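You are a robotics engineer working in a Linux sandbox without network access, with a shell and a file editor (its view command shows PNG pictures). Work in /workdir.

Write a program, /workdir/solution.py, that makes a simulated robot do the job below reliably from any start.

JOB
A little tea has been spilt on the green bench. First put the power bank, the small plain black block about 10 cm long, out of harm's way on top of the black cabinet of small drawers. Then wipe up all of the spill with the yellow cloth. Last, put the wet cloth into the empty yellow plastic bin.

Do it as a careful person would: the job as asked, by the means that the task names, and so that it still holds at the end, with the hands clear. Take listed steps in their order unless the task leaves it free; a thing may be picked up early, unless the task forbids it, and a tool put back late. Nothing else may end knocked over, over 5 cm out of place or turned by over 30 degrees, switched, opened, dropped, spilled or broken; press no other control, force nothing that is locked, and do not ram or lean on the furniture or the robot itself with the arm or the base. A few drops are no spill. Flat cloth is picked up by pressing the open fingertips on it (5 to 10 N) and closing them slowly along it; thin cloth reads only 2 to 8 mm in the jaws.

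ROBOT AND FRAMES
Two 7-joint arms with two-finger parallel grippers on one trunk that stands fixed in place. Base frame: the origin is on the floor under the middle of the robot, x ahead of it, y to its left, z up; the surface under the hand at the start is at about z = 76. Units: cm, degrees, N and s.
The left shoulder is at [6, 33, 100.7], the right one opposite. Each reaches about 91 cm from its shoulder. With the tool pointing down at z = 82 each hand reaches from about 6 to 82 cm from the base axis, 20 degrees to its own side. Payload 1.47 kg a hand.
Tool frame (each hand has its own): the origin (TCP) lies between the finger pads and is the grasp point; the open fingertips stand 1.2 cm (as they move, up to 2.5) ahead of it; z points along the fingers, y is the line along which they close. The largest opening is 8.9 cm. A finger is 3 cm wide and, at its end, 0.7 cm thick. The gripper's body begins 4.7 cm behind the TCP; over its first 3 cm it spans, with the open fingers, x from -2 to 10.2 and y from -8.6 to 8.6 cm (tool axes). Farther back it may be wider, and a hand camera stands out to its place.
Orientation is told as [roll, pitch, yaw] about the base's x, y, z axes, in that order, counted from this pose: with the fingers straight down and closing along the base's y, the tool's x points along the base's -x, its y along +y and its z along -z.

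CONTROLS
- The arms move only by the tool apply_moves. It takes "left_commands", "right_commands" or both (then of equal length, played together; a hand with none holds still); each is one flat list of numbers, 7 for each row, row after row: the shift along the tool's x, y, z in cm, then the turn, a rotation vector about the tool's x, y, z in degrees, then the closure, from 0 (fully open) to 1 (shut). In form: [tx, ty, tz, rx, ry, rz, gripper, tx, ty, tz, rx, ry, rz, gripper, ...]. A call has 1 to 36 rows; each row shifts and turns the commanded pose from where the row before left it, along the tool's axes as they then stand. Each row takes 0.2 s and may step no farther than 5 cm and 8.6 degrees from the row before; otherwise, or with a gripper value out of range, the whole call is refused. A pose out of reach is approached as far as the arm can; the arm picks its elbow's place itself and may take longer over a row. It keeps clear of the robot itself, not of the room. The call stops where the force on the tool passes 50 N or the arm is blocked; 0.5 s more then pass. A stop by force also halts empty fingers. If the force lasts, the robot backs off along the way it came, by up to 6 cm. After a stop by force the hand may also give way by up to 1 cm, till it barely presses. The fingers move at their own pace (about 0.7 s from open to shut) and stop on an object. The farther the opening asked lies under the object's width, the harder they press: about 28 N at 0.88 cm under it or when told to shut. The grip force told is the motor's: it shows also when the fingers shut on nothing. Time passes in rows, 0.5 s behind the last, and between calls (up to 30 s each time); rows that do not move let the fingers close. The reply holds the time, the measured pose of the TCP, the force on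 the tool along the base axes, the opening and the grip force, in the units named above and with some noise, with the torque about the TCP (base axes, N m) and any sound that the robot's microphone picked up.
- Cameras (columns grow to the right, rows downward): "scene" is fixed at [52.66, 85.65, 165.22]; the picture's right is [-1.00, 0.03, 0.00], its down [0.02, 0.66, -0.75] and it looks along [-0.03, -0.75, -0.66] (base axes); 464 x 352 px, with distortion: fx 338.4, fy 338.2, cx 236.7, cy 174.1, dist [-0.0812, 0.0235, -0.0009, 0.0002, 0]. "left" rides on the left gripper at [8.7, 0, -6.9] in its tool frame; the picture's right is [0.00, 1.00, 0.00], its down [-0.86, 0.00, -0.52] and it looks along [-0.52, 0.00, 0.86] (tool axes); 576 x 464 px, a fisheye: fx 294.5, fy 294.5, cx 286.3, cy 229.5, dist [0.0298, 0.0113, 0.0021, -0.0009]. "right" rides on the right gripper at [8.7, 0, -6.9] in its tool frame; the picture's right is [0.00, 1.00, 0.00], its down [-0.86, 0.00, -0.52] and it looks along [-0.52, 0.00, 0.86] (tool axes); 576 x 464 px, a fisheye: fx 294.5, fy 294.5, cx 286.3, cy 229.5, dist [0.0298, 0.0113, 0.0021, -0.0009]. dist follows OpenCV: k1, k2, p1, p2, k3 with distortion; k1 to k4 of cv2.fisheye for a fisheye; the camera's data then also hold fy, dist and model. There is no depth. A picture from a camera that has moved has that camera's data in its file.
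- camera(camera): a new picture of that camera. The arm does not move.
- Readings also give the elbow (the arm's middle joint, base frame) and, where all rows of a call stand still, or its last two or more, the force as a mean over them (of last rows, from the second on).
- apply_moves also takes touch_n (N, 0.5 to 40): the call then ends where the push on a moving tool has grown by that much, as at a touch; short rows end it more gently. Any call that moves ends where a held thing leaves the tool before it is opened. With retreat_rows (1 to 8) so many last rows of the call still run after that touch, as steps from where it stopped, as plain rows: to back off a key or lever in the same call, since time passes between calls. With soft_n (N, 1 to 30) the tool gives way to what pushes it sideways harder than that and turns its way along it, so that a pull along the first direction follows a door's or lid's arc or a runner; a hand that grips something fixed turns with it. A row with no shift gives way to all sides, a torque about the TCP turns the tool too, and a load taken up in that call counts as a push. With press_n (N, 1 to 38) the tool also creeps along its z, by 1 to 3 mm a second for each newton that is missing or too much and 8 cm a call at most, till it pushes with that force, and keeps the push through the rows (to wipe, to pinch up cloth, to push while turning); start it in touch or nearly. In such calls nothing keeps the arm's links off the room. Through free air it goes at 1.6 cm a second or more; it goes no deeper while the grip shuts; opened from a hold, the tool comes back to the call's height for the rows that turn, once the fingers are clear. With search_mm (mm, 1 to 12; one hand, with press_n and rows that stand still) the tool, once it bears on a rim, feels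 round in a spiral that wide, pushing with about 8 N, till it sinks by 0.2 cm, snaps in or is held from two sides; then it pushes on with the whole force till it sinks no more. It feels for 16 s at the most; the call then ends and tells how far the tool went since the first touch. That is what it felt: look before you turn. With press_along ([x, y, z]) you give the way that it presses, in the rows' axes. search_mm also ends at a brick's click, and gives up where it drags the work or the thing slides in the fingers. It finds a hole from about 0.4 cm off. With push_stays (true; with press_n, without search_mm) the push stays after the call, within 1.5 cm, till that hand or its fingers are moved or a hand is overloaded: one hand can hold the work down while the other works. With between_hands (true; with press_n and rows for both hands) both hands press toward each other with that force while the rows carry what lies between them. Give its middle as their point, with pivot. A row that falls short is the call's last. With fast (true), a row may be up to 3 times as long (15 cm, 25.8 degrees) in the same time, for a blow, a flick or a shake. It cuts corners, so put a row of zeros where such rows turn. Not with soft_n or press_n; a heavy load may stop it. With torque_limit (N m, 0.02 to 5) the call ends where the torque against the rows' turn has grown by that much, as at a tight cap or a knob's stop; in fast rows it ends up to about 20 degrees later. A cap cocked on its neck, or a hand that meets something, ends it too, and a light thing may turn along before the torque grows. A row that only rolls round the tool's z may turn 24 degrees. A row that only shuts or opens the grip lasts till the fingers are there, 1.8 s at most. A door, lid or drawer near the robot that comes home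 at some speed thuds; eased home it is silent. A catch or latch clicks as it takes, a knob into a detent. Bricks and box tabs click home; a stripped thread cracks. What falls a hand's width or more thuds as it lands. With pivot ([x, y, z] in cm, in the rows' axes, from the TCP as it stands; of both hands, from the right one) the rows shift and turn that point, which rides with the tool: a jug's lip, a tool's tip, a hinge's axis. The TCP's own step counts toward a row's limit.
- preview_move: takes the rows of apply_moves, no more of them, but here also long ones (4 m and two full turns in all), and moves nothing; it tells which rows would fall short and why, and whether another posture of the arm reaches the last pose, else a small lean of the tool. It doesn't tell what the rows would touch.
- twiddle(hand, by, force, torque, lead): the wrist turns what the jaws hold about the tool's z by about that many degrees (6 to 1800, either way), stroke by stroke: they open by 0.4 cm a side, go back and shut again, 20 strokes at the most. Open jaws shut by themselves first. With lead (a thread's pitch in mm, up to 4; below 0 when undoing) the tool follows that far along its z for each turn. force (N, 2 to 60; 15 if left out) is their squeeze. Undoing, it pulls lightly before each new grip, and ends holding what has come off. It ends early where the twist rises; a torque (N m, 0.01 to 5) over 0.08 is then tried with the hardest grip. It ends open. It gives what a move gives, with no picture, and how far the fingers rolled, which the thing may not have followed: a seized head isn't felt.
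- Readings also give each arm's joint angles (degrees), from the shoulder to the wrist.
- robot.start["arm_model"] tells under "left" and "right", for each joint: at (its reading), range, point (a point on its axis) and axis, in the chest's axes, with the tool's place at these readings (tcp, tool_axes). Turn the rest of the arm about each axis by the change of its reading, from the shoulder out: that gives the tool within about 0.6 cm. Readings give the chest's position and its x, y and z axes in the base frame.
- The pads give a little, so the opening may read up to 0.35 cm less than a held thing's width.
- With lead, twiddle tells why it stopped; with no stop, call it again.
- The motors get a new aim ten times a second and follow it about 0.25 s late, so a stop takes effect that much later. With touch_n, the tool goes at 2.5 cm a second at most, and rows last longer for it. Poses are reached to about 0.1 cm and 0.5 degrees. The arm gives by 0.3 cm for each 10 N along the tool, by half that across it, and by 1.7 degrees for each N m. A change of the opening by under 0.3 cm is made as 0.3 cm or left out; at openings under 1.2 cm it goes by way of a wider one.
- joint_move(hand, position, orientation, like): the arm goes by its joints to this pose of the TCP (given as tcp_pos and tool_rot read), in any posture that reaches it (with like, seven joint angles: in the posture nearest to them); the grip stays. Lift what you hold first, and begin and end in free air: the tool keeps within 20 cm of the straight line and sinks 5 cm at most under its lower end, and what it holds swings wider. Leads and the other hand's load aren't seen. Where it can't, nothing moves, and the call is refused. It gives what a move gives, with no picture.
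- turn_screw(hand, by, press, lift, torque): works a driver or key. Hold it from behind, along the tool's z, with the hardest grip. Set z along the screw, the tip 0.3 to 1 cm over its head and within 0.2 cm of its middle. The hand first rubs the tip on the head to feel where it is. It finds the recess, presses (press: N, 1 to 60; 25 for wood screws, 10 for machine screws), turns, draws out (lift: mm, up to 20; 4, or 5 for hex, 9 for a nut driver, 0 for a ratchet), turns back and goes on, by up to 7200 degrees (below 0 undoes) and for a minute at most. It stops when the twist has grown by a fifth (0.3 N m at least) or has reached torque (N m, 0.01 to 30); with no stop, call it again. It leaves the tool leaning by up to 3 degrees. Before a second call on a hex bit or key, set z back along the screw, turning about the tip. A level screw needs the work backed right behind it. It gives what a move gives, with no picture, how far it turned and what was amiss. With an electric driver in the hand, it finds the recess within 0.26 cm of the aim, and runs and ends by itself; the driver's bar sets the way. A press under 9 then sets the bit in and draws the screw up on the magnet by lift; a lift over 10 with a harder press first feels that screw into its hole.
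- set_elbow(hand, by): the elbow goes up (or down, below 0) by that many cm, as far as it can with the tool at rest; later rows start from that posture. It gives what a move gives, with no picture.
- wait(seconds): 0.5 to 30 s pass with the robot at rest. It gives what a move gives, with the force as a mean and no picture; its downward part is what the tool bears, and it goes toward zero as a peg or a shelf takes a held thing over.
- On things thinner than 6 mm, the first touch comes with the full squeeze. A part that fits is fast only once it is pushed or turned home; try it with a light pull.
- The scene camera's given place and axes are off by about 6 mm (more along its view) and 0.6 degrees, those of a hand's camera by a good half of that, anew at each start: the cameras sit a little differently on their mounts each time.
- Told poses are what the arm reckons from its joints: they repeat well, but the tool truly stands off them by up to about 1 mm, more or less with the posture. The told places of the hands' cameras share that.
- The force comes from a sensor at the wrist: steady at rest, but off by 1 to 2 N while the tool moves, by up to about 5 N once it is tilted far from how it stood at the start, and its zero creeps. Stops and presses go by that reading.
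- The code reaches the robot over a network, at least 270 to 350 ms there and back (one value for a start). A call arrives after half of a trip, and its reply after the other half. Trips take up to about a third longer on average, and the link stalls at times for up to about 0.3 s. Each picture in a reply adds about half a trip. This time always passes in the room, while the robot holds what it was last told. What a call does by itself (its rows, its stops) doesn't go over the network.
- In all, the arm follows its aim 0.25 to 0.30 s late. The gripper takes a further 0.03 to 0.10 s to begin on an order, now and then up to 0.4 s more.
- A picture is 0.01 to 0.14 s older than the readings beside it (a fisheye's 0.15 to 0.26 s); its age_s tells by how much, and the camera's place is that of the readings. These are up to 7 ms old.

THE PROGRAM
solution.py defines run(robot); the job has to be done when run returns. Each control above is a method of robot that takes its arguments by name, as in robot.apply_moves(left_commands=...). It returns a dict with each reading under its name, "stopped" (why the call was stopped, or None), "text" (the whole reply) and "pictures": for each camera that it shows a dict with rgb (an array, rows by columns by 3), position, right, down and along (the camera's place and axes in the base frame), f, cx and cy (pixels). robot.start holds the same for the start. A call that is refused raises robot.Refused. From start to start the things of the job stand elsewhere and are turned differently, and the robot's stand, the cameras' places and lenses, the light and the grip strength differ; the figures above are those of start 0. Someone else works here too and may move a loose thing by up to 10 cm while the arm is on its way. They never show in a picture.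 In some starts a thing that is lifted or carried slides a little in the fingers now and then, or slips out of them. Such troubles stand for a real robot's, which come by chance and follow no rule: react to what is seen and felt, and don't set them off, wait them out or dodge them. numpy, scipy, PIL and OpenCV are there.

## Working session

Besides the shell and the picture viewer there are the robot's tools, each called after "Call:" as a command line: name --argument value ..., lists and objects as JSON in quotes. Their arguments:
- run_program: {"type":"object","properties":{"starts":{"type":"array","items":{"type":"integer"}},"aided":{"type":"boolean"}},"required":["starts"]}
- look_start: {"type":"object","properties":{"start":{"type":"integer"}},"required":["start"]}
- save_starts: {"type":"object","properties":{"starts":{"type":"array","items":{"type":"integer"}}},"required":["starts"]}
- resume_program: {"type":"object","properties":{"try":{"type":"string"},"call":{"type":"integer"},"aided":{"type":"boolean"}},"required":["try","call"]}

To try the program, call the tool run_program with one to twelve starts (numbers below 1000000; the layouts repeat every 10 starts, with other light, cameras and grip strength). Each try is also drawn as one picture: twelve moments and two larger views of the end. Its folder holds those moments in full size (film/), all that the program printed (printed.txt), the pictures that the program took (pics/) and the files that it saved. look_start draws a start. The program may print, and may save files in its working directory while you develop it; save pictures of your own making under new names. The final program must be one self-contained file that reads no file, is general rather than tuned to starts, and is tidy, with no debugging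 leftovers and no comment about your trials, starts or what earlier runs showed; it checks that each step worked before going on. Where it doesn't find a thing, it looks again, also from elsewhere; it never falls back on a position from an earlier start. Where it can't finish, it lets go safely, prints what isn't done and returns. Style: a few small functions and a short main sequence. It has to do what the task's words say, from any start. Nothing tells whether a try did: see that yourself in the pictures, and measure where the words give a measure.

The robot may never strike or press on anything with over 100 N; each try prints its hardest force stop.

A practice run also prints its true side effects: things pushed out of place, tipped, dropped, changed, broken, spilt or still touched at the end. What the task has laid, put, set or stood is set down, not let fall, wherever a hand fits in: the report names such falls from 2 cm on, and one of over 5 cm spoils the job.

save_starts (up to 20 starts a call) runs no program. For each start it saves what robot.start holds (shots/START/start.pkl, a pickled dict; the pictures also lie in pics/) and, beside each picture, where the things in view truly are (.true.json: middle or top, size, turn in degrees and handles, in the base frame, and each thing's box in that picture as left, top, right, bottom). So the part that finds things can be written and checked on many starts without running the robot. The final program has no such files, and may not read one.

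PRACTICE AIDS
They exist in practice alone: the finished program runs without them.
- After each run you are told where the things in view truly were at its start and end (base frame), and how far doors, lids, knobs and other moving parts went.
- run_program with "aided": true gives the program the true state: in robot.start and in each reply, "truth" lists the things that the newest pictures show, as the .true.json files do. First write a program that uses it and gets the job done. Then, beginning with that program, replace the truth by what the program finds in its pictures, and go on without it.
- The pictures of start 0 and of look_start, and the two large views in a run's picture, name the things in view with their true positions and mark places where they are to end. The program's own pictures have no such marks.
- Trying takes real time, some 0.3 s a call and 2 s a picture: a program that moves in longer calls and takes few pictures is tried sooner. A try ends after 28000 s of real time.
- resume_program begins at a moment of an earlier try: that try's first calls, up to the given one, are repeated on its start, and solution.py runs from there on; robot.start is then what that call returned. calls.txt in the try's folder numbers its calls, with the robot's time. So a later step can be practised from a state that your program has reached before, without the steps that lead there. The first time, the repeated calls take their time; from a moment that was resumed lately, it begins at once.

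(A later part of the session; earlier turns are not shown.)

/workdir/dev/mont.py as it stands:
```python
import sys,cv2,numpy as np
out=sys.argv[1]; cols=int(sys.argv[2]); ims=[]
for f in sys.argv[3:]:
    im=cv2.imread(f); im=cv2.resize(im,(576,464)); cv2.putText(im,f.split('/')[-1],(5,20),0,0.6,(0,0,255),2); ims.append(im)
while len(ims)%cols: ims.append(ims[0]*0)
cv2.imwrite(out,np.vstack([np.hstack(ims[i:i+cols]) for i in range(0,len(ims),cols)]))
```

Call:
run_program --starts '[0]' --aided true

```text
start 0: the program ran to its end; ended at 457 s after 182 calls; force stops 0; side effects: none; picture: runs/010_start0/film.png
truly, at the start (base frame, cm): power bank middle [53.7, 35.0, 77.1], turned 107.0 degrees; parts cabinet top top [83.5, 3.0, 106.0], turned -90.0 degrees; microfibre cloth middle [34.4, 2.7, 76.3], its own corners [[28.5, 9.0, 76.5], [28.4, -2.6, 76.5], [39.9, -3.5, 76.3], [40.1, 8.2, 76.3]], 100% lying open; parts bin middle [60.7, -2.5, 82.2], turned 38.0 degrees
truly, at the end (base frame, cm): power bank middle [83.0, 3.2, 107.1], turned 166.0 degrees; parts cabinet top top [83.5, 3.0, 106.0], turned -90.0 degrees; microfibre cloth middle [41.4, 19.1, 77.1], its own corners [[36.3, 15.2, 76.3], [45.4, 17.0, 76.3], [47.9, 20.6, 76.4], [37.9, 24.1, 76.3]], 56% lying open; parts bin middle [60.7, -2.5, 82.2], turned 38.0 degrees; earphone jack middle [46.6, 35.0, 76.3], turned -90.0 degrees; earphone cord middle [36.1, 41.2, 76.1]; used blue glove middle [36.7, 52.0, 81.3]; teal scrap pail middle [36.4, 52.4, 81.3], turned -90.0 degrees; earphone middle [29.3, 51.2, 76.7], turned -85.0 degrees; tea bottle cap middle [43.3, 65.7, 93.3], turned -162.0 degrees; third left parts cabinet drawer middle [83.0, 17.5, 86.2], slid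 to 0.0 (shut 0.0, open 12.5); second left parts cabinet drawer middle [83.0, 17.5, 93.5], slid to 0.0 (shut 0.0, open 12.5); bottom left parts cabinet drawer middle [83.0, 17.5, 78.9], slid to 0.0 (shut 0.0, open 12.5); third second parts cabinet drawer middle [83.0, 7.8, 86.2], slid to 0.0 (shut 0.0, open 12.5); second second parts cabinet drawer middle [83.0, 7.8, 93.5], slid to 0.0 (shut 0.0, open 12.5); bottom second parts cabinet drawer middle [83.0, 7.8, 78.9], slid to 0.0 (shut 0.0, open 12.5)
truly, parts that move: top left parts cabinet drawer slides from 0 (shut) to 125 (open) mm: 0 at the start, 0 to 0 on the way, 0 at the end; top second parts cabinet drawer slides from 0 (shut) to 125 (open) mm: 0 at the start, 0 to 0 on the way, 0 at the end; second left parts cabinet drawer slides from 0 (shut) to 125 (open) mm: 0 at the start, 0 to 0 on the way, 0 at the end; top third parts cabinet drawer slides from 0 (shut) to 125 (open) mm: 0 at the start, 0 to 0 on the way, 0 at the end; second second parts cabinet drawer slides from 0 (shut) to 125 (open) mm: 0 at the start, 0 to 0 on the way, 0 at the end; third left parts cabinet drawer slides from 0 (shut) to 125 (open) mm: 0 at the start, 0 to 0 on the way, 0 at the end; bottom left parts cabinet drawer slides from 0 (shut) to 125 (open) mm: 0 at the start, 0 to 0 on the way, 0 at the end; bottom second parts cabinet drawer slides from 0 (shut) to 125 (open) mm: 0 at the start, 0 to 0 on the way, 0 at the end
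 {'press_n': 6} [34.38, 13.53, 78.58] [0.1, -0.2, 165.2] o 0.88 F [-3.7, 2.8, 7.6] j [57, 28, 1, 110, -1, 41, 74]  
166 t415 r n14 {'press_n': 6} [38.61, 26.52, 78.58] [0.6, 0.1, 164.6] o 0.92 F [-0.9, -2.6, 5.7] j [60, 54, 1, 65, -1, 61, 77]  
167 t416 r n2 {'press_n': 6} [39.4, 26.79, 78.6] [-0.1, -0.2, 165.2] o 0.92 F [-3.5, -0.1, 6.3] j [59, 55, 1, 63, -1, 61, 76]  
168 t420 r n15 {'press_n': 6} [36.47, 13.32, 78.59] [-0.5, 0.1, 165.1] o 0.88 F [0.2, 3.8, 5.9] j [55, 29, 1, 108, -1, 41, 72]  
169 t422 r n2 {'press_n': 6} [37.27, 12.76, 78.59] [0.1, -0.3, 164.9] o 0.88 F [-4.0, 2.3, 7.6] j [54, 30, 1, 107, 0, 42, 71]  
170 t425 r n14 {'press_n': 6} [41.6, 25.74, 78.59] [0.5, 0.5, 164.9] o 0.92 F [-1.2, -2.5, 5.5] j [58, 56, 1, 61, -1, 62, 74]  
171 t428 r n7  [41.53, 25.71, 86.19] [-0.1, 0.3, 164.7] o 0.88 F [-0.2, 0.4, -0.1] j [58, 51, 1, 58, -1, 70, 74]  
172 t430 r n8  [28.6, 22.45, 93.05] [0.4, 14.8, 164.8] o 0.88 F [0.3, 0.5, -0.4] j [74, 26, -2, 88, -15, 65, 94]  
173 camera right [('power bank', [83.0, 3.2, 107.1], 166.0), ('microfibre', [30.1, 22.1, 91.9], None), ('parts bin', [60.7, -2.5, 82.2], 38.0)]
174 t436 r n19  [33.74, 13.38, 92.96] [0.2, 15.3, -105.2] o 0.88 F [-0.5, 0.5, -0.3] j [49, 6, 8, 120, 5, 38, -20]  
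175 camera right [('power bank', [83.0, 3.2, 107.1], 166.0), ('microfibre', [34.0, 14.9, 91.9], None), ('parts bin', [60.7, -2.5, 82.2], 38.0)]
176 t441 r n19  [42.88, 18.46, 93.0] [-0.1, 15.3, -15.4] o 0.88 F [-0.5, -0.1, 0.0] j [39, 42, 16, 64, 3, 80, -112]  
177 camera right [('power bank', [83.0, 3.2, 107.1], 166.0), ('microfibre', [41.4, 18.6, 92.0], None), ('parts bin', [60.7, -2.5, 82.2], 38.0)]
trouble: the wiped place cannot be seen
178 t443 l n4  [36.08, 36.05, 119.91] [0.0, 0.4, 89.9] o 8.89 F [0.4, 0.3, -0.5] j [48, -35, -30, 103, -17, 107, -73]  
179 t450 r n29 {'touch_n': 5} [42.91, 18.53, 79.04] [-0.1, 15.3, -15.4] o 0.88 F [-1.0, -0.6, 2.1] j [38, 50, 16, 74, 1, 63, -115] stopped in row 23 (right hand): the force on the tool changed by as much as was asked; the commanded pose now  
180 t453 r n7  [42.91, 18.47, 78.94] [-0.2, 15.3, -15.5] o 3.85 F [-0.3, 0.3, -0.1] j [38, 50, 16, 74, 1, 63, -115]  
181 t455 r n5  [42.8, 18.47, 86.93] [0.2, 15.1, -15.4] o 3.85 F [-0.4, 0.1, 0.0] j [38, 43, 17, 71, 1, 71, -113]  
182 t457 r n4  [42.8, 18.47, 86.91] [0.2, 15.1, -15.4] o 8.89 F [-0.2, 0.3, 0.1] j [38, 43, 17, 71, 1, 71, -113]  
Stopped: the wiped place cannot be seen
Not done: wipe up the spill; put the cloth in the bin
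```

```bash
cd /workdir && sed -n 28,125p runs/010_start0/printed.txt | cut -c1-170 | grep -v "^ *find_bin" | sed 's/stopped in row.*/STOP/'; ls runs/010_start0/pics | grep png | tr '\n' ' '
```

```text
   best ['lay the power bank down'] -> Pose(61.98 34.00 79.09 181.0 0.2)
12 t37 l n6  [53.16, 35.45, 84.01] [0.1, 0.3, 106.2] o 4.99 F [0.4, 0.4, -1.6] j [35, 14, -39, 126, 13, 43, -86]  
13 t41 l n16  [62.02, 34.03, 84.04] [0.0, 0.3, -179.1] o 4.99 F [-0.1, 0.1, -1.9] j [39, 34, -47, 103, 30, 54, -20]  
14 t43 l n4  [62.02, 34.03, 80.74] [0.0, 0.4, -178.6] o 1.96 F [0.2, 0.2, 1.6] j [37, 37, -44, 104, 33, 51, -21] STOP
trouble: the power bank slipped
15 t44 l n9 {'touch_n': 5} [62.07, 34.05, 80.63] [0.0, 0.4, -178.6] o 0.0 F [-0.4, 0.4, 1.1] j [37, 37, -44, 104, 33, 50, -21] STOP
16 t47 l n7  [62.06, 34.01, 80.67] [0.0, 0.3, -178.6] o 2.99 F [-0.1, 0.9, 2.7] j [37, 37, -44, 104, 33, 51, -21]  
17 t49 l n5  [62.02, 34.04, 88.63] [0.0, 0.4, -178.6] o 2.99 F [0.3, 0.4, -0.2] j [40, 30, -48, 101, 25, 59, -16]  
18 t51 l n4  [62.02, 34.04, 88.61] [-0.1, 0.3, -178.6] o 8.84 F [0.3, 0.4, -0.2] j [40, 30, -48, 101, 25, 59, -16]  
19 t53 r n4  [35.95, -36.03, 119.94] [0.0, 0.0, -90.0] o 8.89 F [0.2, 0.0, 0.0] j [12, -28, -11, 104, -5, 103, -88]  
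   best ["reach the cabinet's top"] -> Pose(81.85 3.51 108.82 165.6 52.0)
20 t54 l n4  [62.02, 34.04, 88.61] [-0.1, 0.3, -178.6] o 7.77 F [0.3, 0.5, -0.1] j [40, 30, -48, 101, 25, 59, -16]  
   best ['take the power bank'] -> Pose(53.12 35.42 78.96 106.6 0.0)
21 t59 l n16  [53.13, 35.36, 86.95] [-0.1, 0.4, 106.8] o 7.77 F [0.2, 0.4, 0.2] j [37, 10, -41, 124, 9, 47, -83]  
22 camera left [('power bank', [62.4, 34.0, 77.1], -179.0), ('microfibre', [34.4, 2.7, 76.3], None), ('parts bin', [60.7, -2.5, 82.2], 38.0)]
   find_bank  -> Box(61.71 34.64 180.8 )
   best ['take the power bank'] -> Pose(61.20 34.63 78.82 180.8 52.0)
   best ['take the power bank'] -> Pose(61.20 34.63 78.82 180.8 52.0)
23 t64 l n19  [61.13, 34.64, 86.79] [-0.5, 51.8, -179.9] o 7.77 F [-0.3, 0.2, -0.5] j [45, 17, -44, 126, 155, 12, -145]  
24 camera left [('power bank', [62.4, 34.0, 77.1], -179.0), ('microfibre', [34.4, 2.7, 76.3], None), ('parts bin', [60.7, -2.5, 82.2], 38.0)]
   find_bank  -> Box(61.47 33.79 180.0 )
   best ['take the power bank'] -> Pose(60.96 33.79 78.82 180.0 52.0)
25 t67 l n4  [60.96, 33.83, 82.37] [0.3, 52.2, -179.8] o 7.77 F [-0.3, 0.5, -0.3] j [45, 24, -43, 128, 159, 20, -144]  
26 t70 l n10 {'touch_n': 6} [61.05, 33.76, 78.81] [-0.5, 52.2, 179.6] o 7.77 F [-0.1, 0.3, -0.3] j [43, 30, -41, 128, 163, 25, -145]  
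27 camera left [('power bank', [62.4, 34.0, 77.1], -179.0), ('microfibre', [34.4, 2.7, 76.3], None), ('parts bin', [60.7, -2.5, 82.2], 38.0)]
   find_bank  -> Box(61.44 33.88 0.0 )
28 t74 l n7  [61.03, 33.74, 78.86] [-0.6, 51.8, 179.6] o 4.99 F [-1.3, 0.2, -0.9] j [43, 30, -41, 127, 162, 24, -145]  
29 t76 l n4  [61.03, 33.74, 78.86] [-0.6, 51.8, 179.6] o 4.99 F [-0.9, -0.4, -0.7] j [43, 30, -41, 127, 162, 24, -145]  
30 t78 l n6  [60.96, 33.8, 83.75] [0.2, 52.0, 179.8] o 4.99 F [-0.1, 0.4, -2.3] j [45, 22, -43, 128, 158, 18, -145]  
31 t80 l n13  [61.04, 33.87, 101.07] [0.6, 52.0, 172.5] o 0.0 F [0.1, 0.2, -0.1] j [40, -6, -33, 133, 76, -1, -79] STOP
trouble: the left hand did not get to [ 61.   33.8 114.8 165.6  52. ]
32 t83 l n4  [61.04, 33.86, 101.08] [0.5, 52.0, 172.4] o 8.89 F [0.2, 0.1, -0.4] j [40, -6, -32, 134, 75, -1, -78]  
33 t84 r n4  [35.95, -36.03, 119.94] [0.0, 0.0, -90.0] o 8.89 F [0.2, 0.2, -0.3] j [12, -28, -11, 104, -5, 103, -88]  
   best ["reach the cabinet's top"] -> Pose(81.85 3.51 108.82 165.6 52.0)
34 t86 l n4  [61.04, 33.86, 101.08] [0.5, 52.0, 172.4] o 7.77 F [0.3, 0.1, -0.4] j [40, -6, -32, 134, 75, -1, -78]  
   best ['take the power bank'] -> Pose(60.96 33.79 78.82 180.0 52.0)
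35 t88 l n7  [60.97, 33.82, 86.81] [0.2, 52.0, -179.9] o 7.77 F [0.0, 0.4, -0.5] j [45, 17, -43, 127, 157, 12, -146]  
36 camera left [('power bank', [62.1, 33.6, 77.1], 172.0), ('microfibre', [34.4, 2.7, 76.3], None), ('parts bin', [60.7, -2.5, 82.2], 38.0)]
   find_bank  -> Box(61.24 33.40 172.9 )
   best ['take the power bank'] -> Pose(60.73 33.47 78.82 172.9 52.0)
37 t91 l n4  [60.73, 33.45, 82.36] [-0.2, 52.1, 173.1] o 7.77 F [0.2, 0.0, -0.5] j [40, 22, -40, 130, 150, 24, -143]  
38 t94 l n10 {'touch_n': 6} [60.76, 33.42, 78.78] [-0.1, 52.1, 172.6] o 7.77 F [-0.1, 0.2, -0.3] j [39, 28, -39, 130, 152, 29, -143]  
39 camera left [('power bank', [62.1, 33.6, 77.1], 172.0), ('microfibre', [34.4, 2.7, 76.3], None), ('parts bin', [60.7, -2.5, 82.2], 38.0)]
   find_bank  -> None
40 t98 l n7  [60.73, 33.39, 78.81] [-0.1, 51.7, 172.7] o 4.99 F [-1.3, 0.3, -0.4] j [39, 28, -39, 130, 152, 29, -143]  
41 t100 l n4  [60.73, 33.42, 78.81] [-0.1, 51.7, 172.7] o 4.99 F [-0.5, 0.4, -0.4] j [39, 28, -39, 130, 152, 29, -143]  
42 t102 l n6  [60.72, 33.5, 83.81] [-0.2, 51.7, 172.3] o 0.0 F [-0.1, 0.6, -0.8] j [41, 19, -40, 130, 146, 21, -141] STOP
43 t105 l n13  [60.74, 33.46, 114.8] [-0.2, 52.0, 165.7] o 0.0 F [0.2, 0.5, -0.7] j [9, -17, -10, 128, 27, 20, -37]  
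trouble: the power bank slipped
44 t108 l n4  [60.74, 33.51, 114.82] [-0.3, 52.0, 165.2] o 8.89 F [-0.2, 0.5, -0.9] j [10, -17, -11, 127, 27, 21, -38]  
45 t109 r n4  [35.95, -36.03, 119.94] [0.0, 0.0, -90.0] o 8.89 F [0.2, 0.1, -0.2] j [12, -28, -11, 104, -5, 103, -88]  
   best ["reach the cabinet's top"] -> Pose(81.85 3.51 108.82 165.6 52.0)
46 t111 l n4  [60.74, 33.51, 114.82] [-0.3, 52.0, 165.2] o 7.77 F [-0.1, 0.5, -0.8] j [10, -17, -11, 127, 27, 21, -38]  
   best ['take the power bank'] -> Pose(60.73 33.47 78.82 172.9 52.0)
47 t115 l n12  [60.73, 33.38, 86.86] [0.1, 52.2, 172.8] o 7.77 F [0.2, 0.1, -0.6] j [46, 15, -44, 130, 142, 17, -138]  
48 camera left [('power bank', [62.0, 33.3, 77.1], 174.0), ('microfibre', [34.4, 2.7, 76.3], None), ('parts bin', [60.7, -2.5, 82.2], 38.0)]
   find_bank  -> Box(61.22 33.09 173.7 )
   best ['take the power bank'] -> Pose(60.71 33.15 78.82 173.7 52.0)
49 t117 l n4  [60.62, 33.17, 82.27] [0.2, 51.9, 174.0] o 7.77 F [-0.3, 0.4, -0.5] j [45, 23, -44, 130, 149, 24, -140]  
50 t120 l n9 {'touch_n': 6} [60.75, 33.12, 78.81] [0.2, 51.9, 174.0] o 7.77 F [-0.3, 0.2, -0.5] j [44, 30, -43, 130, 153, 29, -140]  
51 camera left [('power bank', [62.0, 33.3, 77.1], 174.0), ('microfibre', [34.4, 2.7, 76.3], None), ('parts bin', [60.7, -2.5, 82.2], 38.0)]
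   find_bank  -> None
52 t124 l n7  [60.73, 33.08, 78.85] [0.1, 51.9, 174.0] o 4.99 F [-1.0, 0.0, -0.6] j [44, 30, -43, 130, 153, 29, -140]  
53 t126 l n4  [60.73, 33.1, 78.85] [0.1, 52.0, 174.0] o 4.99 F [-1.1, 0.0, -0.5] j [44, 30, -43, 130, 153, 29, -140]  
54 t128 l n6  [60.74, 33.16, 83.8] [0.1, 51.9, 174.0] o 4.99 F [-0.1, 0.2, -2.3] j [47, 21, -45, 130, 148, 21, -139]  
55 t132 l n13  [60.73, 33.09, 114.87] [-0.5, 51.8, 165.2] o 4.99 F [-0.2, 0.4, -2.3] j [10, -17, -10, 127, 26, 20, -36]  
56 t135 l n14  [78.95, 4.28, 114.93] [0.1, 52.2, 165.7] o 4.99 F [0.1, 0.3, -1.8] j [22, 30, 0, 71, -13, 27, 16]  
57 camera left [('power bank', [80.2, 4.0, 113.2], 166.0), ('microfibre', [34.4, 2.7, 76.3], None), ('parts bin', [60.7, -2.5, 82.2], 38.0)]
58 t139 l n7 {'touch_n': 5} [81.88, 3.47, 111.3] [0.1, 52.0, 165.7] o 4.99 F [0.1, 0.2, -2.0] j [22, 38, 0, 64, -12, 26, 16]  
59 t142 l n16 {'touch_n': 5} [81.75, 3.5, 108.85] [0.1, 52.0, 165.7] o 4.99 F [-0.2, 0.7, -1.3] j [22, 38, -1, 68, -13, 22, 17] STOP
60 t145 l n7  [81.88, 3.5, 108.88] [0.1, 52.0, 165.7] o 7.83 F [0.1, 0.6, -0.7] j [22, 38, -1, 67, -13, 22, 17]  
61 camera left [('power bank', [83.0, 3.2, 107.1], 166.0), ('microfibre', [34.4, 2.7, 76.3], None), ('parts bin', [60.7, -2.5, 82.2], 38.0)]
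62 t148 l n8  [78.9, 4.19, 114.81] [0.1, 52.0, 165.7] o 7.83 F [0.0, 0.6, -0.7] j [22, 30, 0, 71, -13, 27, 16]  
63 camera left [('power bank', [83.0, 3.2, 107.1], 166.0), ('microfibre', [34.4, 2.7, 76.3], None), ('parts bin', [60.7, -2.5, 82.2], 38.0)]
64 t152 l n13  [49.99, 18.01, 117.97] [-0.3, 35.0, 179.9] o 7.83 F [0.3, 0.0, -0.5] j [25, -25, 0, 119, -17, 54, 31]  
65 camera left [('power bank', [83.0, 3.2, 107.1], 166.0), ('microfibre', [34.4, 2.7, 76.3], None), ('parts bin', [60.7, -2.5, 82.2], 38.0)]
   find_bank  -> None
66 t158 l n20  [36.07, 36.05, 119.91] [0.0, 0.4, 89.9] o 7.83 F [0.5, 0.5, -0.4] j [48, -35, -30, 103, -18, 107, -73]  
67 t160 r n4  [35.95, -36.03, 119.94] [0.0, 0.0, -90.0] o 8.89 F [0.2, 0.1, -0.3] j [12, -28, -11, 104, -5, 103, -88]  
   best ['take the cloth'] -> Pose(34.50 3.10 77.60 -90.0 0.0)
68 t165 r n20  [34.44, 3.13, 86.56] [0.0, 0.1, -90.0] o 8.89 F [0.2, -0.1, -0.1] j [27, 6, 24, 127, -3, 46, -35]  
69 camera right [('power bank', [83.0, 3.2, 107.1], 166.0), ('microfibre', [34.4, 2.7, 76.3], None), ('parts bin', [60.7, -2.5, 82.2], 38.0)]
   find_cloth  -> Box(34.60 2.60 90.0 [12.8 12.4  0. ])
   best ['take the cloth'] -> Pose(34.60 2.60 77.60 -90.0 0.0)
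70 t168 r n4  [34.6, 2.59, 80.62] [0.0, 0.0, -90.0] o 8.89 F [0.0, 0.1, -0.2] j [27, 13, 23, 130, -8, 36, -32]  
71 t172 r n18 {'touch_n': 4} [34.63, 2.63, 77.66] [0.0, 0.0, -90.0] o 8.89 F [-0.5, -0.7, 2.2] j [29, 17, 21, 131, -12, 32, -30] STOP
72 t174 r n5 {'press_n': 7} [34.65, 2.62, 77.57] [0.0, 0.1, -90.0] o 8.91 F [-1.4, -2.3, 6.9] j [29, 18, 21, 131, -12, 32, -29]  
73 t185 r n28 {'press_n': 7} [34.79, 2.77, 78.89] [0.1, 0.0, -89.8] o 1.32 F [-0.1, 1.1, 6.8] j [28, 16, 22, 130, -11, 34, -30]  
74 t187 r n8  [34.6, 2.6, 86.43] [0.2, 0.0, -89.8] o 1.32 F [0.1, 0.1, -0.5] j [26, 6, 25, 128, -3, 45, -36]  
   best ['wipe'] -> 12 x Pose(33.63 27.98 79.00 -135.0 0.0)
75 t190 r n11  [33.74, 27.96, 82.95] [-0.2, 0.1, -135.0] o 0.88 F [0.2, 0.1, -0.2] j [55, 49, 16, 68, -13, 63, 27]  
76 t193 r n16 {'touch_n': 3} [33.64, 27.94, 79.61] [0.0, -0.2, -135.4] o 0.88 F [0.2, 0.4, 1.5] j [55, 51, 15, 69, -14, 60, 28] STOP
77 t195 r n3 {'press_n': 6} [33.67, 28.08, 79.52] [-0.1, 0.0, -135.4] o 0.88 F [0.4, 0.4, 3.9] j [55, 52, 15, 69, -14, 60, 28]  
000_left.png 000_right.png 000_scene.png 004_left.png 008_left.png 012_left.png 030_left.png 033_left.png 037_left.png 049_left.png 053_left.png 065_left.png 069_left.png 077_left.png 082_left.png 085_left.png 087_left.png 092_right.png 132_right.png 135_right.png 137_right.png 146_right.png 149_right.png 151_right.png 153_right.png 164_right.png 175_right.png 212_right.png 214_right.png 216_right.png 
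```

```bash
cd /workdir && grep -E "^(14|31|42) " runs/010_start0/printed.txt; sed -n 125,215p runs/010_start0/printed.txt | cut -c1-130 | grep -v "press_n" ; cd runs/010_start0/pics; python3 ../../../dev/mont.py /tmp/m.png 3 037_left.png 053_left.png 069_left.png 077_left.png 082_left.png 085_left.png
```

```text
14 t43 l n4  [62.02, 34.03, 80.74] [0.0, 0.4, -178.6] o 1.96 F [0.2, 0.2, 1.6] j [37, 37, -44, 104, 33, 51, -21] stopped in row 4 (left hand): the held thing left the tool; the commanded pose is now the measured one 
31 t80 l n13  [61.04, 33.87, 101.07] [0.6, 52.0, 172.5] o 0.0 F [0.1, 0.2, -0.1] j [40, -6, -33, 133, 76, -1, -79] stopped in row 6 (left hand): the held thing left the tool; the commanded pose is now the measured one ['heard: thud']
42 t102 l n6  [60.72, 33.5, 83.81] [-0.2, 51.7, 172.3] o 0.0 F [-0.1, 0.6, -0.8] j [41, 19, -40, 130, 146, 21, -141] stopped in row 6 (left hand): the held thing left the tool; the commanded pose is now the measured one 
100 t255 r n7  [33.79, 27.97, 86.45] [-0.1, -0.1, -135.2] o 0.88 F [0.1, 0.2, -0.4] j [55, 47, 15, 66, -12, 68, 26]  
101 t258 r n7  [30.51, 15.1, 92.97] [-0.2, 14.9, -135.1] o 0.88 F [0.1, 0.3, -0.7] j [47, 6, 17, 120, -10, 39, 26]  
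102 camera right [('power bank', [83.0, 3.2, 107.1], 166.0), ('microfibre', [31.2, 15.4, 90.6], None), ('parts bin', [60.7, -2.5, 
103 t263 r n19  [41.06, 15.11, 93.02] [0.3, 15.0, -45.3] o 0.84 F [-0.3, 0.0, -0.3] j [26, 27, 27, 91, 3, 61, -85]  
104 camera right [('power bank', [83.0, 3.2, 107.1], 166.0), ('microfibre', [40.7, 15.8, 90.6], None), ('parts bin', [60.7, -2.5, 
105 t271 r n35  [30.52, 25.67, 92.95] [0.1, 15.0, 134.9] o 0.88 F [0.3, 0.2, -0.1] j [74, 42, -4, 61, -10, 82, 118]  
106 camera right [('power bank', [83.0, 3.2, 107.1], 166.0), ('microfibre', [31.1, 25.0, 90.5], None), ('parts bin', [60.7, -2.5, 
trouble: the wiped place cannot be seen
107 t274 l n4  [36.08, 36.04, 119.91] [0.0, 0.4, 89.9] o 8.89 F [0.9, 0.4, -0.5] j [48, -35, -30, 103, -18, 107, -73]  
108 t281 r n29 {'touch_n': 5} [30.52, 25.77, 79.32] [0.0, 14.9, 134.9] o 0.88 F [0.2, 0.6, 2.2] j [74, 49, -4, 72, -10, 65, 121] s
109 t284 r n7  [30.52, 25.66, 79.26] [0.0, 14.8, 135.0] o 3.85 F [0.0, -0.3, 0.6] j [74, 49, -4, 73, -10, 64, 121]  
110 t286 r n5  [30.52, 25.69, 87.25] [0.0, 14.8, 135.0] o 3.85 F [0.3, 0.1, 0.0] j [74, 44, -4, 68, -10, 74, 119]  
111 t288 r n4  [30.52, 25.69, 87.24] [0.0, 14.8, 135.0] o 8.89 F [0.3, 0.1, -0.2] j [74, 44, -4, 68, -10, 74, 119]  
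112 t290 r n4  [30.52, 25.69, 87.24] [0.0, 14.8, 135.0] o 8.89 F [0.2, 0.3, 0.0] j [74, 44, -4, 68, -10, 74, 119]  
   best ['take the cloth'] -> Pose(34.60 2.60 77.60 -270.0 0.0)
113 t293 r n11  [34.52, 2.61, 86.68] [-0.2, 0.2, 89.8] o 8.89 F [-0.1, 0.3, -0.2] j [63, 5, -12, 128, 1, 46, 140]  
114 camera right [('power bank', [83.0, 3.2, 107.1], 166.0), ('microfibre', [32.1, 25.7, 77.0], None), ('parts bin', [60.7, -2.5, 
   find_bin  -> None
   find_cloth  -> None
115 t299 r n20  [50.03, -18.03, 117.92] [0.1, 35.1, -179.8] o 8.89 F [0.4, 0.6, -0.5] j [61, -29, -26, 118, -36, 61, 44]  
116 camera right [('power bank', [83.0, 3.2, 107.1], 166.0), ('microfibre', [32.1, 25.7, 77.0], None), ('parts bin', [60.7, -2.5, 
   find_bin  -> Box(60.75 -2.42 309.3 )
   find_cloth  -> None
117 t302 r n7  [36.01, -13.95, 118.12] [-0.2, 19.7, -180.0] o 8.89 F [0.3, 0.3, -0.3] j [64, -35, -14, 116, -23, 84, 51]  
118 camera right [('power bank', [83.0, 3.2, 107.1], 166.0), ('microfibre', [32.1, 25.7, 77.0], None), ('parts bin', [60.7, -2.5, 
   find_bin  -> Box(60.99 -2.20 309.6 )
   find_cloth  -> Box(31.39 26.59 137.7 [13.8  7.8  0. ])
   best ['take the cloth'] -> Pose(31.39 26.59 77.60 -222.3 0.0)
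   best ['take the cloth'] -> Pose(31.39 26.59 77.60 -222.3 0.0)
119 t308 r n20  [31.59, 26.57, 86.53] [-0.1, 0.1, 137.5] o 8.89 F [0.0, 0.5, -0.3] j [70, 40, -5, 75, 3, 63, 107]  
120 camera right [('power bank', [83.0, 3.2, 107.1], 166.0), ('microfibre', [32.1, 25.7, 77.0], None), ('parts bin', [60.7, -2.5, 
   find_bin  -> None
   find_cloth  -> Box(31.33 26.44 138.3 [14.3  7.9  0. ])
   best ['take the cloth'] -> Pose(31.33 26.44 77.60 -221.7 0.0)
121 t311 r n4  [31.34, 26.42, 80.55] [0.2, 0.2, 138.4] o 8.89 F [0.0, 0.2, -0.2] j [70, 44, -4, 79, 3, 56, 106]  
122 t314 r n17 {'touch_n': 4} [31.32, 26.41, 77.24] [-0.1, -0.1, 138.4] o 8.89 F [-0.1, 0.1, 0.5] j [70, 47, -4, 80, 4, 52, 106] s
125 t320 r n8  [31.46, 26.56, 85.6] [-0.1, 0.0, 138.5] o 0.0 F [-0.1, 0.1, -0.2] j [70, 41, -4, 76, 3, 62, 106]  
trouble: the fingers did not catch the cloth
126 t322 l n4  [36.08, 36.05, 119.91] [0.0, 0.4, 89.9] o 8.89 F [0.3, 0.2, -0.5] j [48, -35, -30, 103, -17, 107, -73]  
127 t324 r n4  [31.45, 26.56, 85.59] [-0.1, 0.0, 138.5] o 8.89 F [0.0, 0.1, -0.1] j [70, 41, -4, 76, 3, 62, 106]  
128 t326 r n4  [31.45, 26.56, 85.58] [-0.1, 0.0, 138.5] o 8.89 F [-0.1, 0.3, 0.0] j [70, 41, -4, 76, 3, 62, 106]  
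   best ['take the cloth'] -> Pose(31.33 26.44 77.60 -221.7 0.0)
129 t327 r n3  [31.33, 26.4, 86.62] [-0.1, 0.0, 138.5] o 8.89 F [0.0, 0.2, -0.3] j [70, 40, -4, 76, 3, 63, 106]  
130 camera right [('power bank', [83.0, 3.2, 107.1], 166.0), ('microfibre', [32.9, 25.6, 77.2], None), ('parts bin', [60.7, -2.5, 
   find_bin  -> None
   find_cloth  -> Box(32.40 26.68 130.2 [13.8  8.3  0. ])
   best ['take the cloth'] -> Pose(32.40 26.68 77.60 -229.8 0.0)
131 t330 r n5  [32.39, 26.68, 80.62] [0.2, 0.1, 129.9] o 8.89 F [-0.2, 0.2, -0.2] j [70, 46, -5, 76, 5, 57, 113]  
132 t333 r n18 {'touch_n': 4} [32.38, 26.73, 77.26] [0.1, 0.0, 129.9] o 8.89 F [-0.5, -0.5, 1.3] j [70, 49, -5, 77, 5, 54, 113] st
135 t340 r n8  [32.38, 26.82, 86.07] [-0.1, -0.1, 130.2] o 0.0 F [-0.2, 0.3, -0.1] j [70, 42, -5, 73, 4, 63, 113]  
trouble: the fingers did not catch the cloth
136 t342 l n4  [36.08, 36.04, 119.91] [0.0, 0.4, 89.9] o 8.89 F [0.4, 0.3, -0.4] j [48, -35, -30, 103, -17, 107, -73]  
137 t344 r n4  [32.37, 26.82, 86.06] [-0.1, -0.1, 130.2] o 8.89 F [-0.1, 0.6, -0.2] j [70, 42, -5, 73, 4, 63, 113]  
138 t346 r n4  [32.38, 26.82, 86.06] [-0.1, -0.1, 130.2] o 8.89 F [-0.1, 0.3, -0.1] j [70, 42, -5, 73, 4, 63, 113]  
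   best ['take the cloth'] -> Pose(32.40 26.68 77.60 -229.8 0.0)
139 t347 r n3  [32.36, 26.7, 86.6] [-0.1, -0.1, 130.2] o 8.89 F [-0.1, 0.3, -0.2] j [70, 41, -6, 74, 4, 64, 113]  
140 camera right [('power bank', [83.0, 3.2, 107.1], 166.0), ('microfibre', [33.2, 25.9, 77.2], None), ('parts bin', [60.7, -2.5, 
   find_bin  -> None
   find_cloth  -> Box(31.54 25.87 138.8 [14.   8.3  0. ])
   best ['take the cloth'] -> Pose(31.54 25.87 77.60 -221.2 0.0)
141 t350 r n5  [31.51, 25.83, 80.61] [0.2, 0.3, 138.5] o 8.89 F [0.0, 0.3, 0.0] j [69, 43, -4, 80, 3, 55, 106]  
142 t353 r n18 {'touch_n': 4} [31.57, 25.88, 77.26] [-0.1, 0.0, 139.1] o 8.89 F [-0.1, 0.7, 0.4] j [69, 46, -3, 81, 3, 51, 105] st
```

View /tmp/m.png

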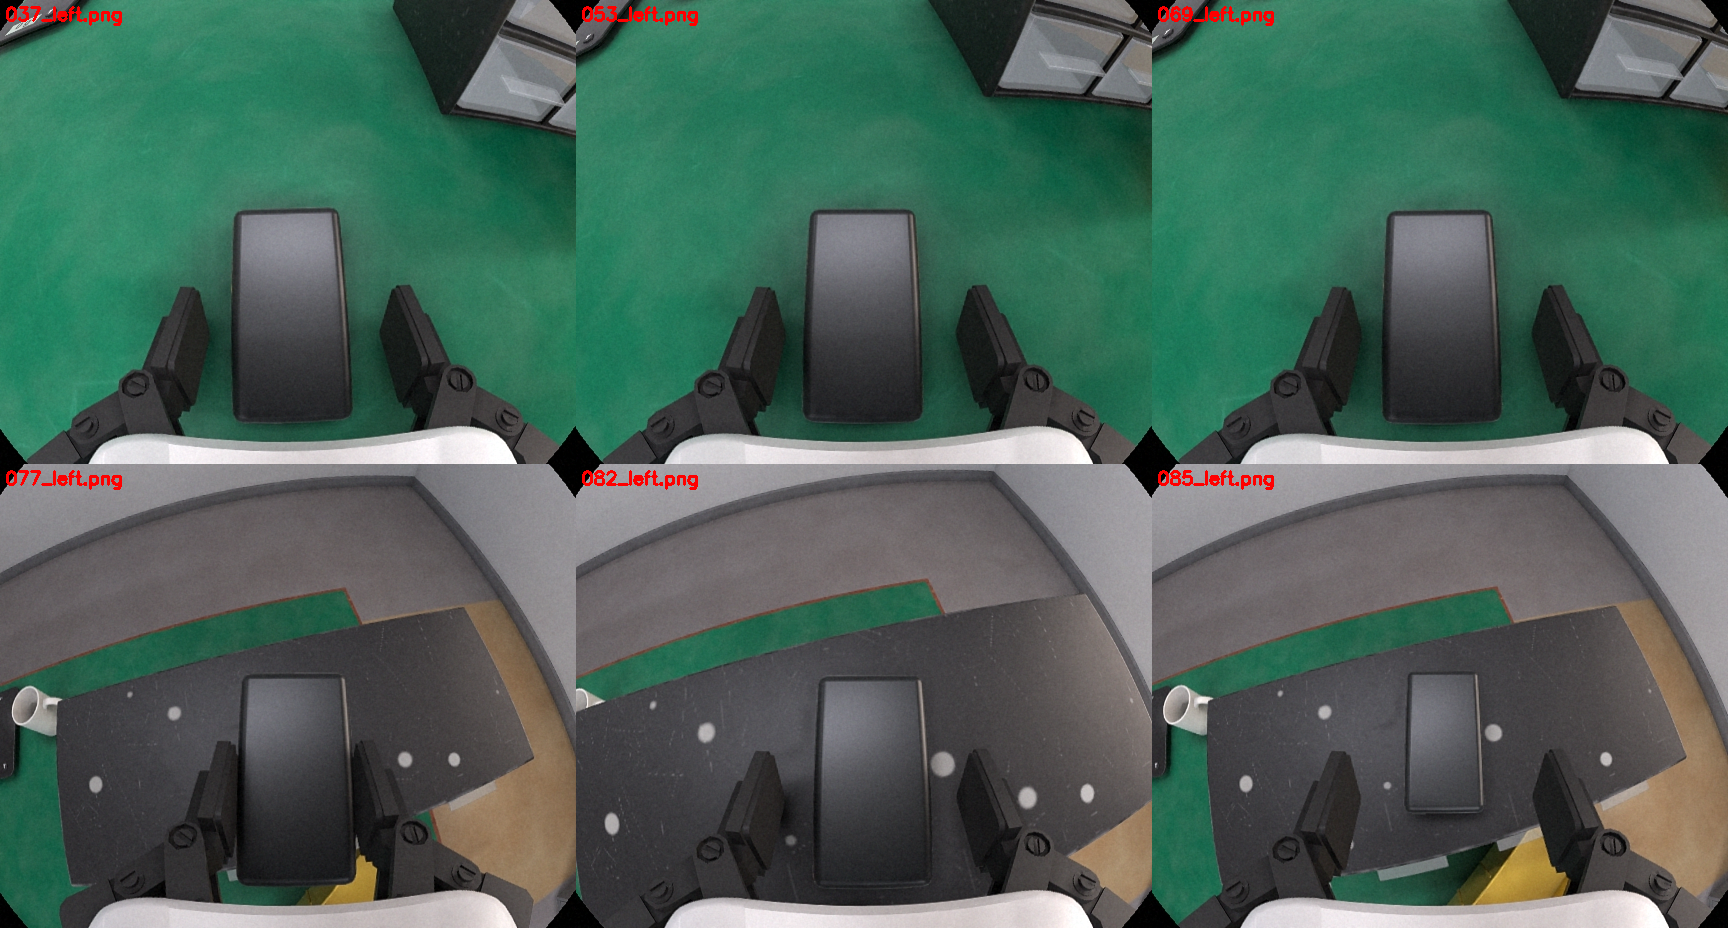

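```bash
cd /workdir && grep -E "^(12[2-5]|13[2-5]|14[2-6]) " runs/010_start0/printed.txt | cut -c1-150; cd runs/010_start0/pics; python3 ../../../dev/mont.py /tmp/m.png 3 092_right.png 132_right.png 135_right.png 137_right.png 153_right.png 164_right.png 175_right.png 212_right.png 216_right.png
```

```text
122 t314 r n17 {'touch_n': 4} [31.32, 26.41, 77.24] [-0.1, -0.1, 138.4] o 8.89 F [-0.1, 0.1, 0.5] j [70, 47, -4, 80, 4, 52, 106] stopped in row 12 (ri
123 t316 r n5 {'press_n': 7} [31.32, 26.41, 77.22] [0.0, 0.0, 138.4] o 8.91 F [-2.0, -4.1, 7.8] j [70, 47, -4, 80, 4, 52, 106]  
124 t318 r n28 {'press_n': 7} [31.43, 26.54, 77.68] [0.0, 0.0, 138.4] o 7.68 F [0.2, 0.4, 1.5] j [70, 47, -4, 79, 4, 53, 106] stopped in row 3 (right 
125 t320 r n8  [31.46, 26.56, 85.6] [-0.1, 0.0, 138.5] o 0.0 F [-0.1, 0.1, -0.2] j [70, 41, -4, 76, 3, 62, 106]  
132 t333 r n18 {'touch_n': 4} [32.38, 26.73, 77.26] [0.1, 0.0, 129.9] o 8.89 F [-0.5, -0.5, 1.3] j [70, 49, -5, 77, 5, 54, 113] stopped in row 13 (rig
133 t335 r n5 {'press_n': 7} [32.41, 26.77, 77.23] [0.0, 0.0, 129.9] o 8.91 F [-0.4, -1.9, 7.2] j [70, 49, -5, 77, 5, 53, 113]  
134 t338 r n28 {'press_n': 7} [32.37, 26.82, 78.13] [0.0, 0.0, 130.3] o 6.01 F [0.1, 0.4, 1.7] j [70, 48, -5, 77, 5, 54, 113] stopped in row 8 (right 
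135 t340 r n8  [32.38, 26.82, 86.07] [-0.1, -0.1, 130.2] o 0.0 F [-0.2, 0.3, -0.1] j [70, 42, -5, 73, 4, 63, 113]  
142 t353 r n18 {'touch_n': 4} [31.57, 25.88, 77.26] [-0.1, 0.0, 139.1] o 8.89 F [-0.1, 0.7, 0.4] j [69, 46, -3, 81, 3, 51, 105] stopped in row 13 (rig
143 t355 r n5 {'press_n': 7} [31.57, 25.88, 77.25] [0.0, 0.0, 139.1] o 8.91 F [-1.7, -3.0, 6.8] j [69, 46, -3, 81, 3, 51, 105]  
144 t357 r n28 {'press_n': 7} [31.62, 25.95, 77.57] [0.1, 0.0, 139.0] o 8.21 F [-0.2, 0.5, -0.1] j [69, 46, -3, 81, 3, 52, 105] stopped in row 2 (righ
145 t359 r n8  [31.63, 26.01, 85.59] [-0.2, -0.1, 138.9] o 0.92 F [-0.1, 0.4, -0.3] j [69, 40, -4, 78, 3, 61, 106]  
146 t362 r n7  [41.21, 26.17, 83.03] [0.1, 0.1, 164.9] o 0.88 F [-0.2, 0.5, -0.3] j [59, 53, 0, 59, 0, 67, 74]  
```

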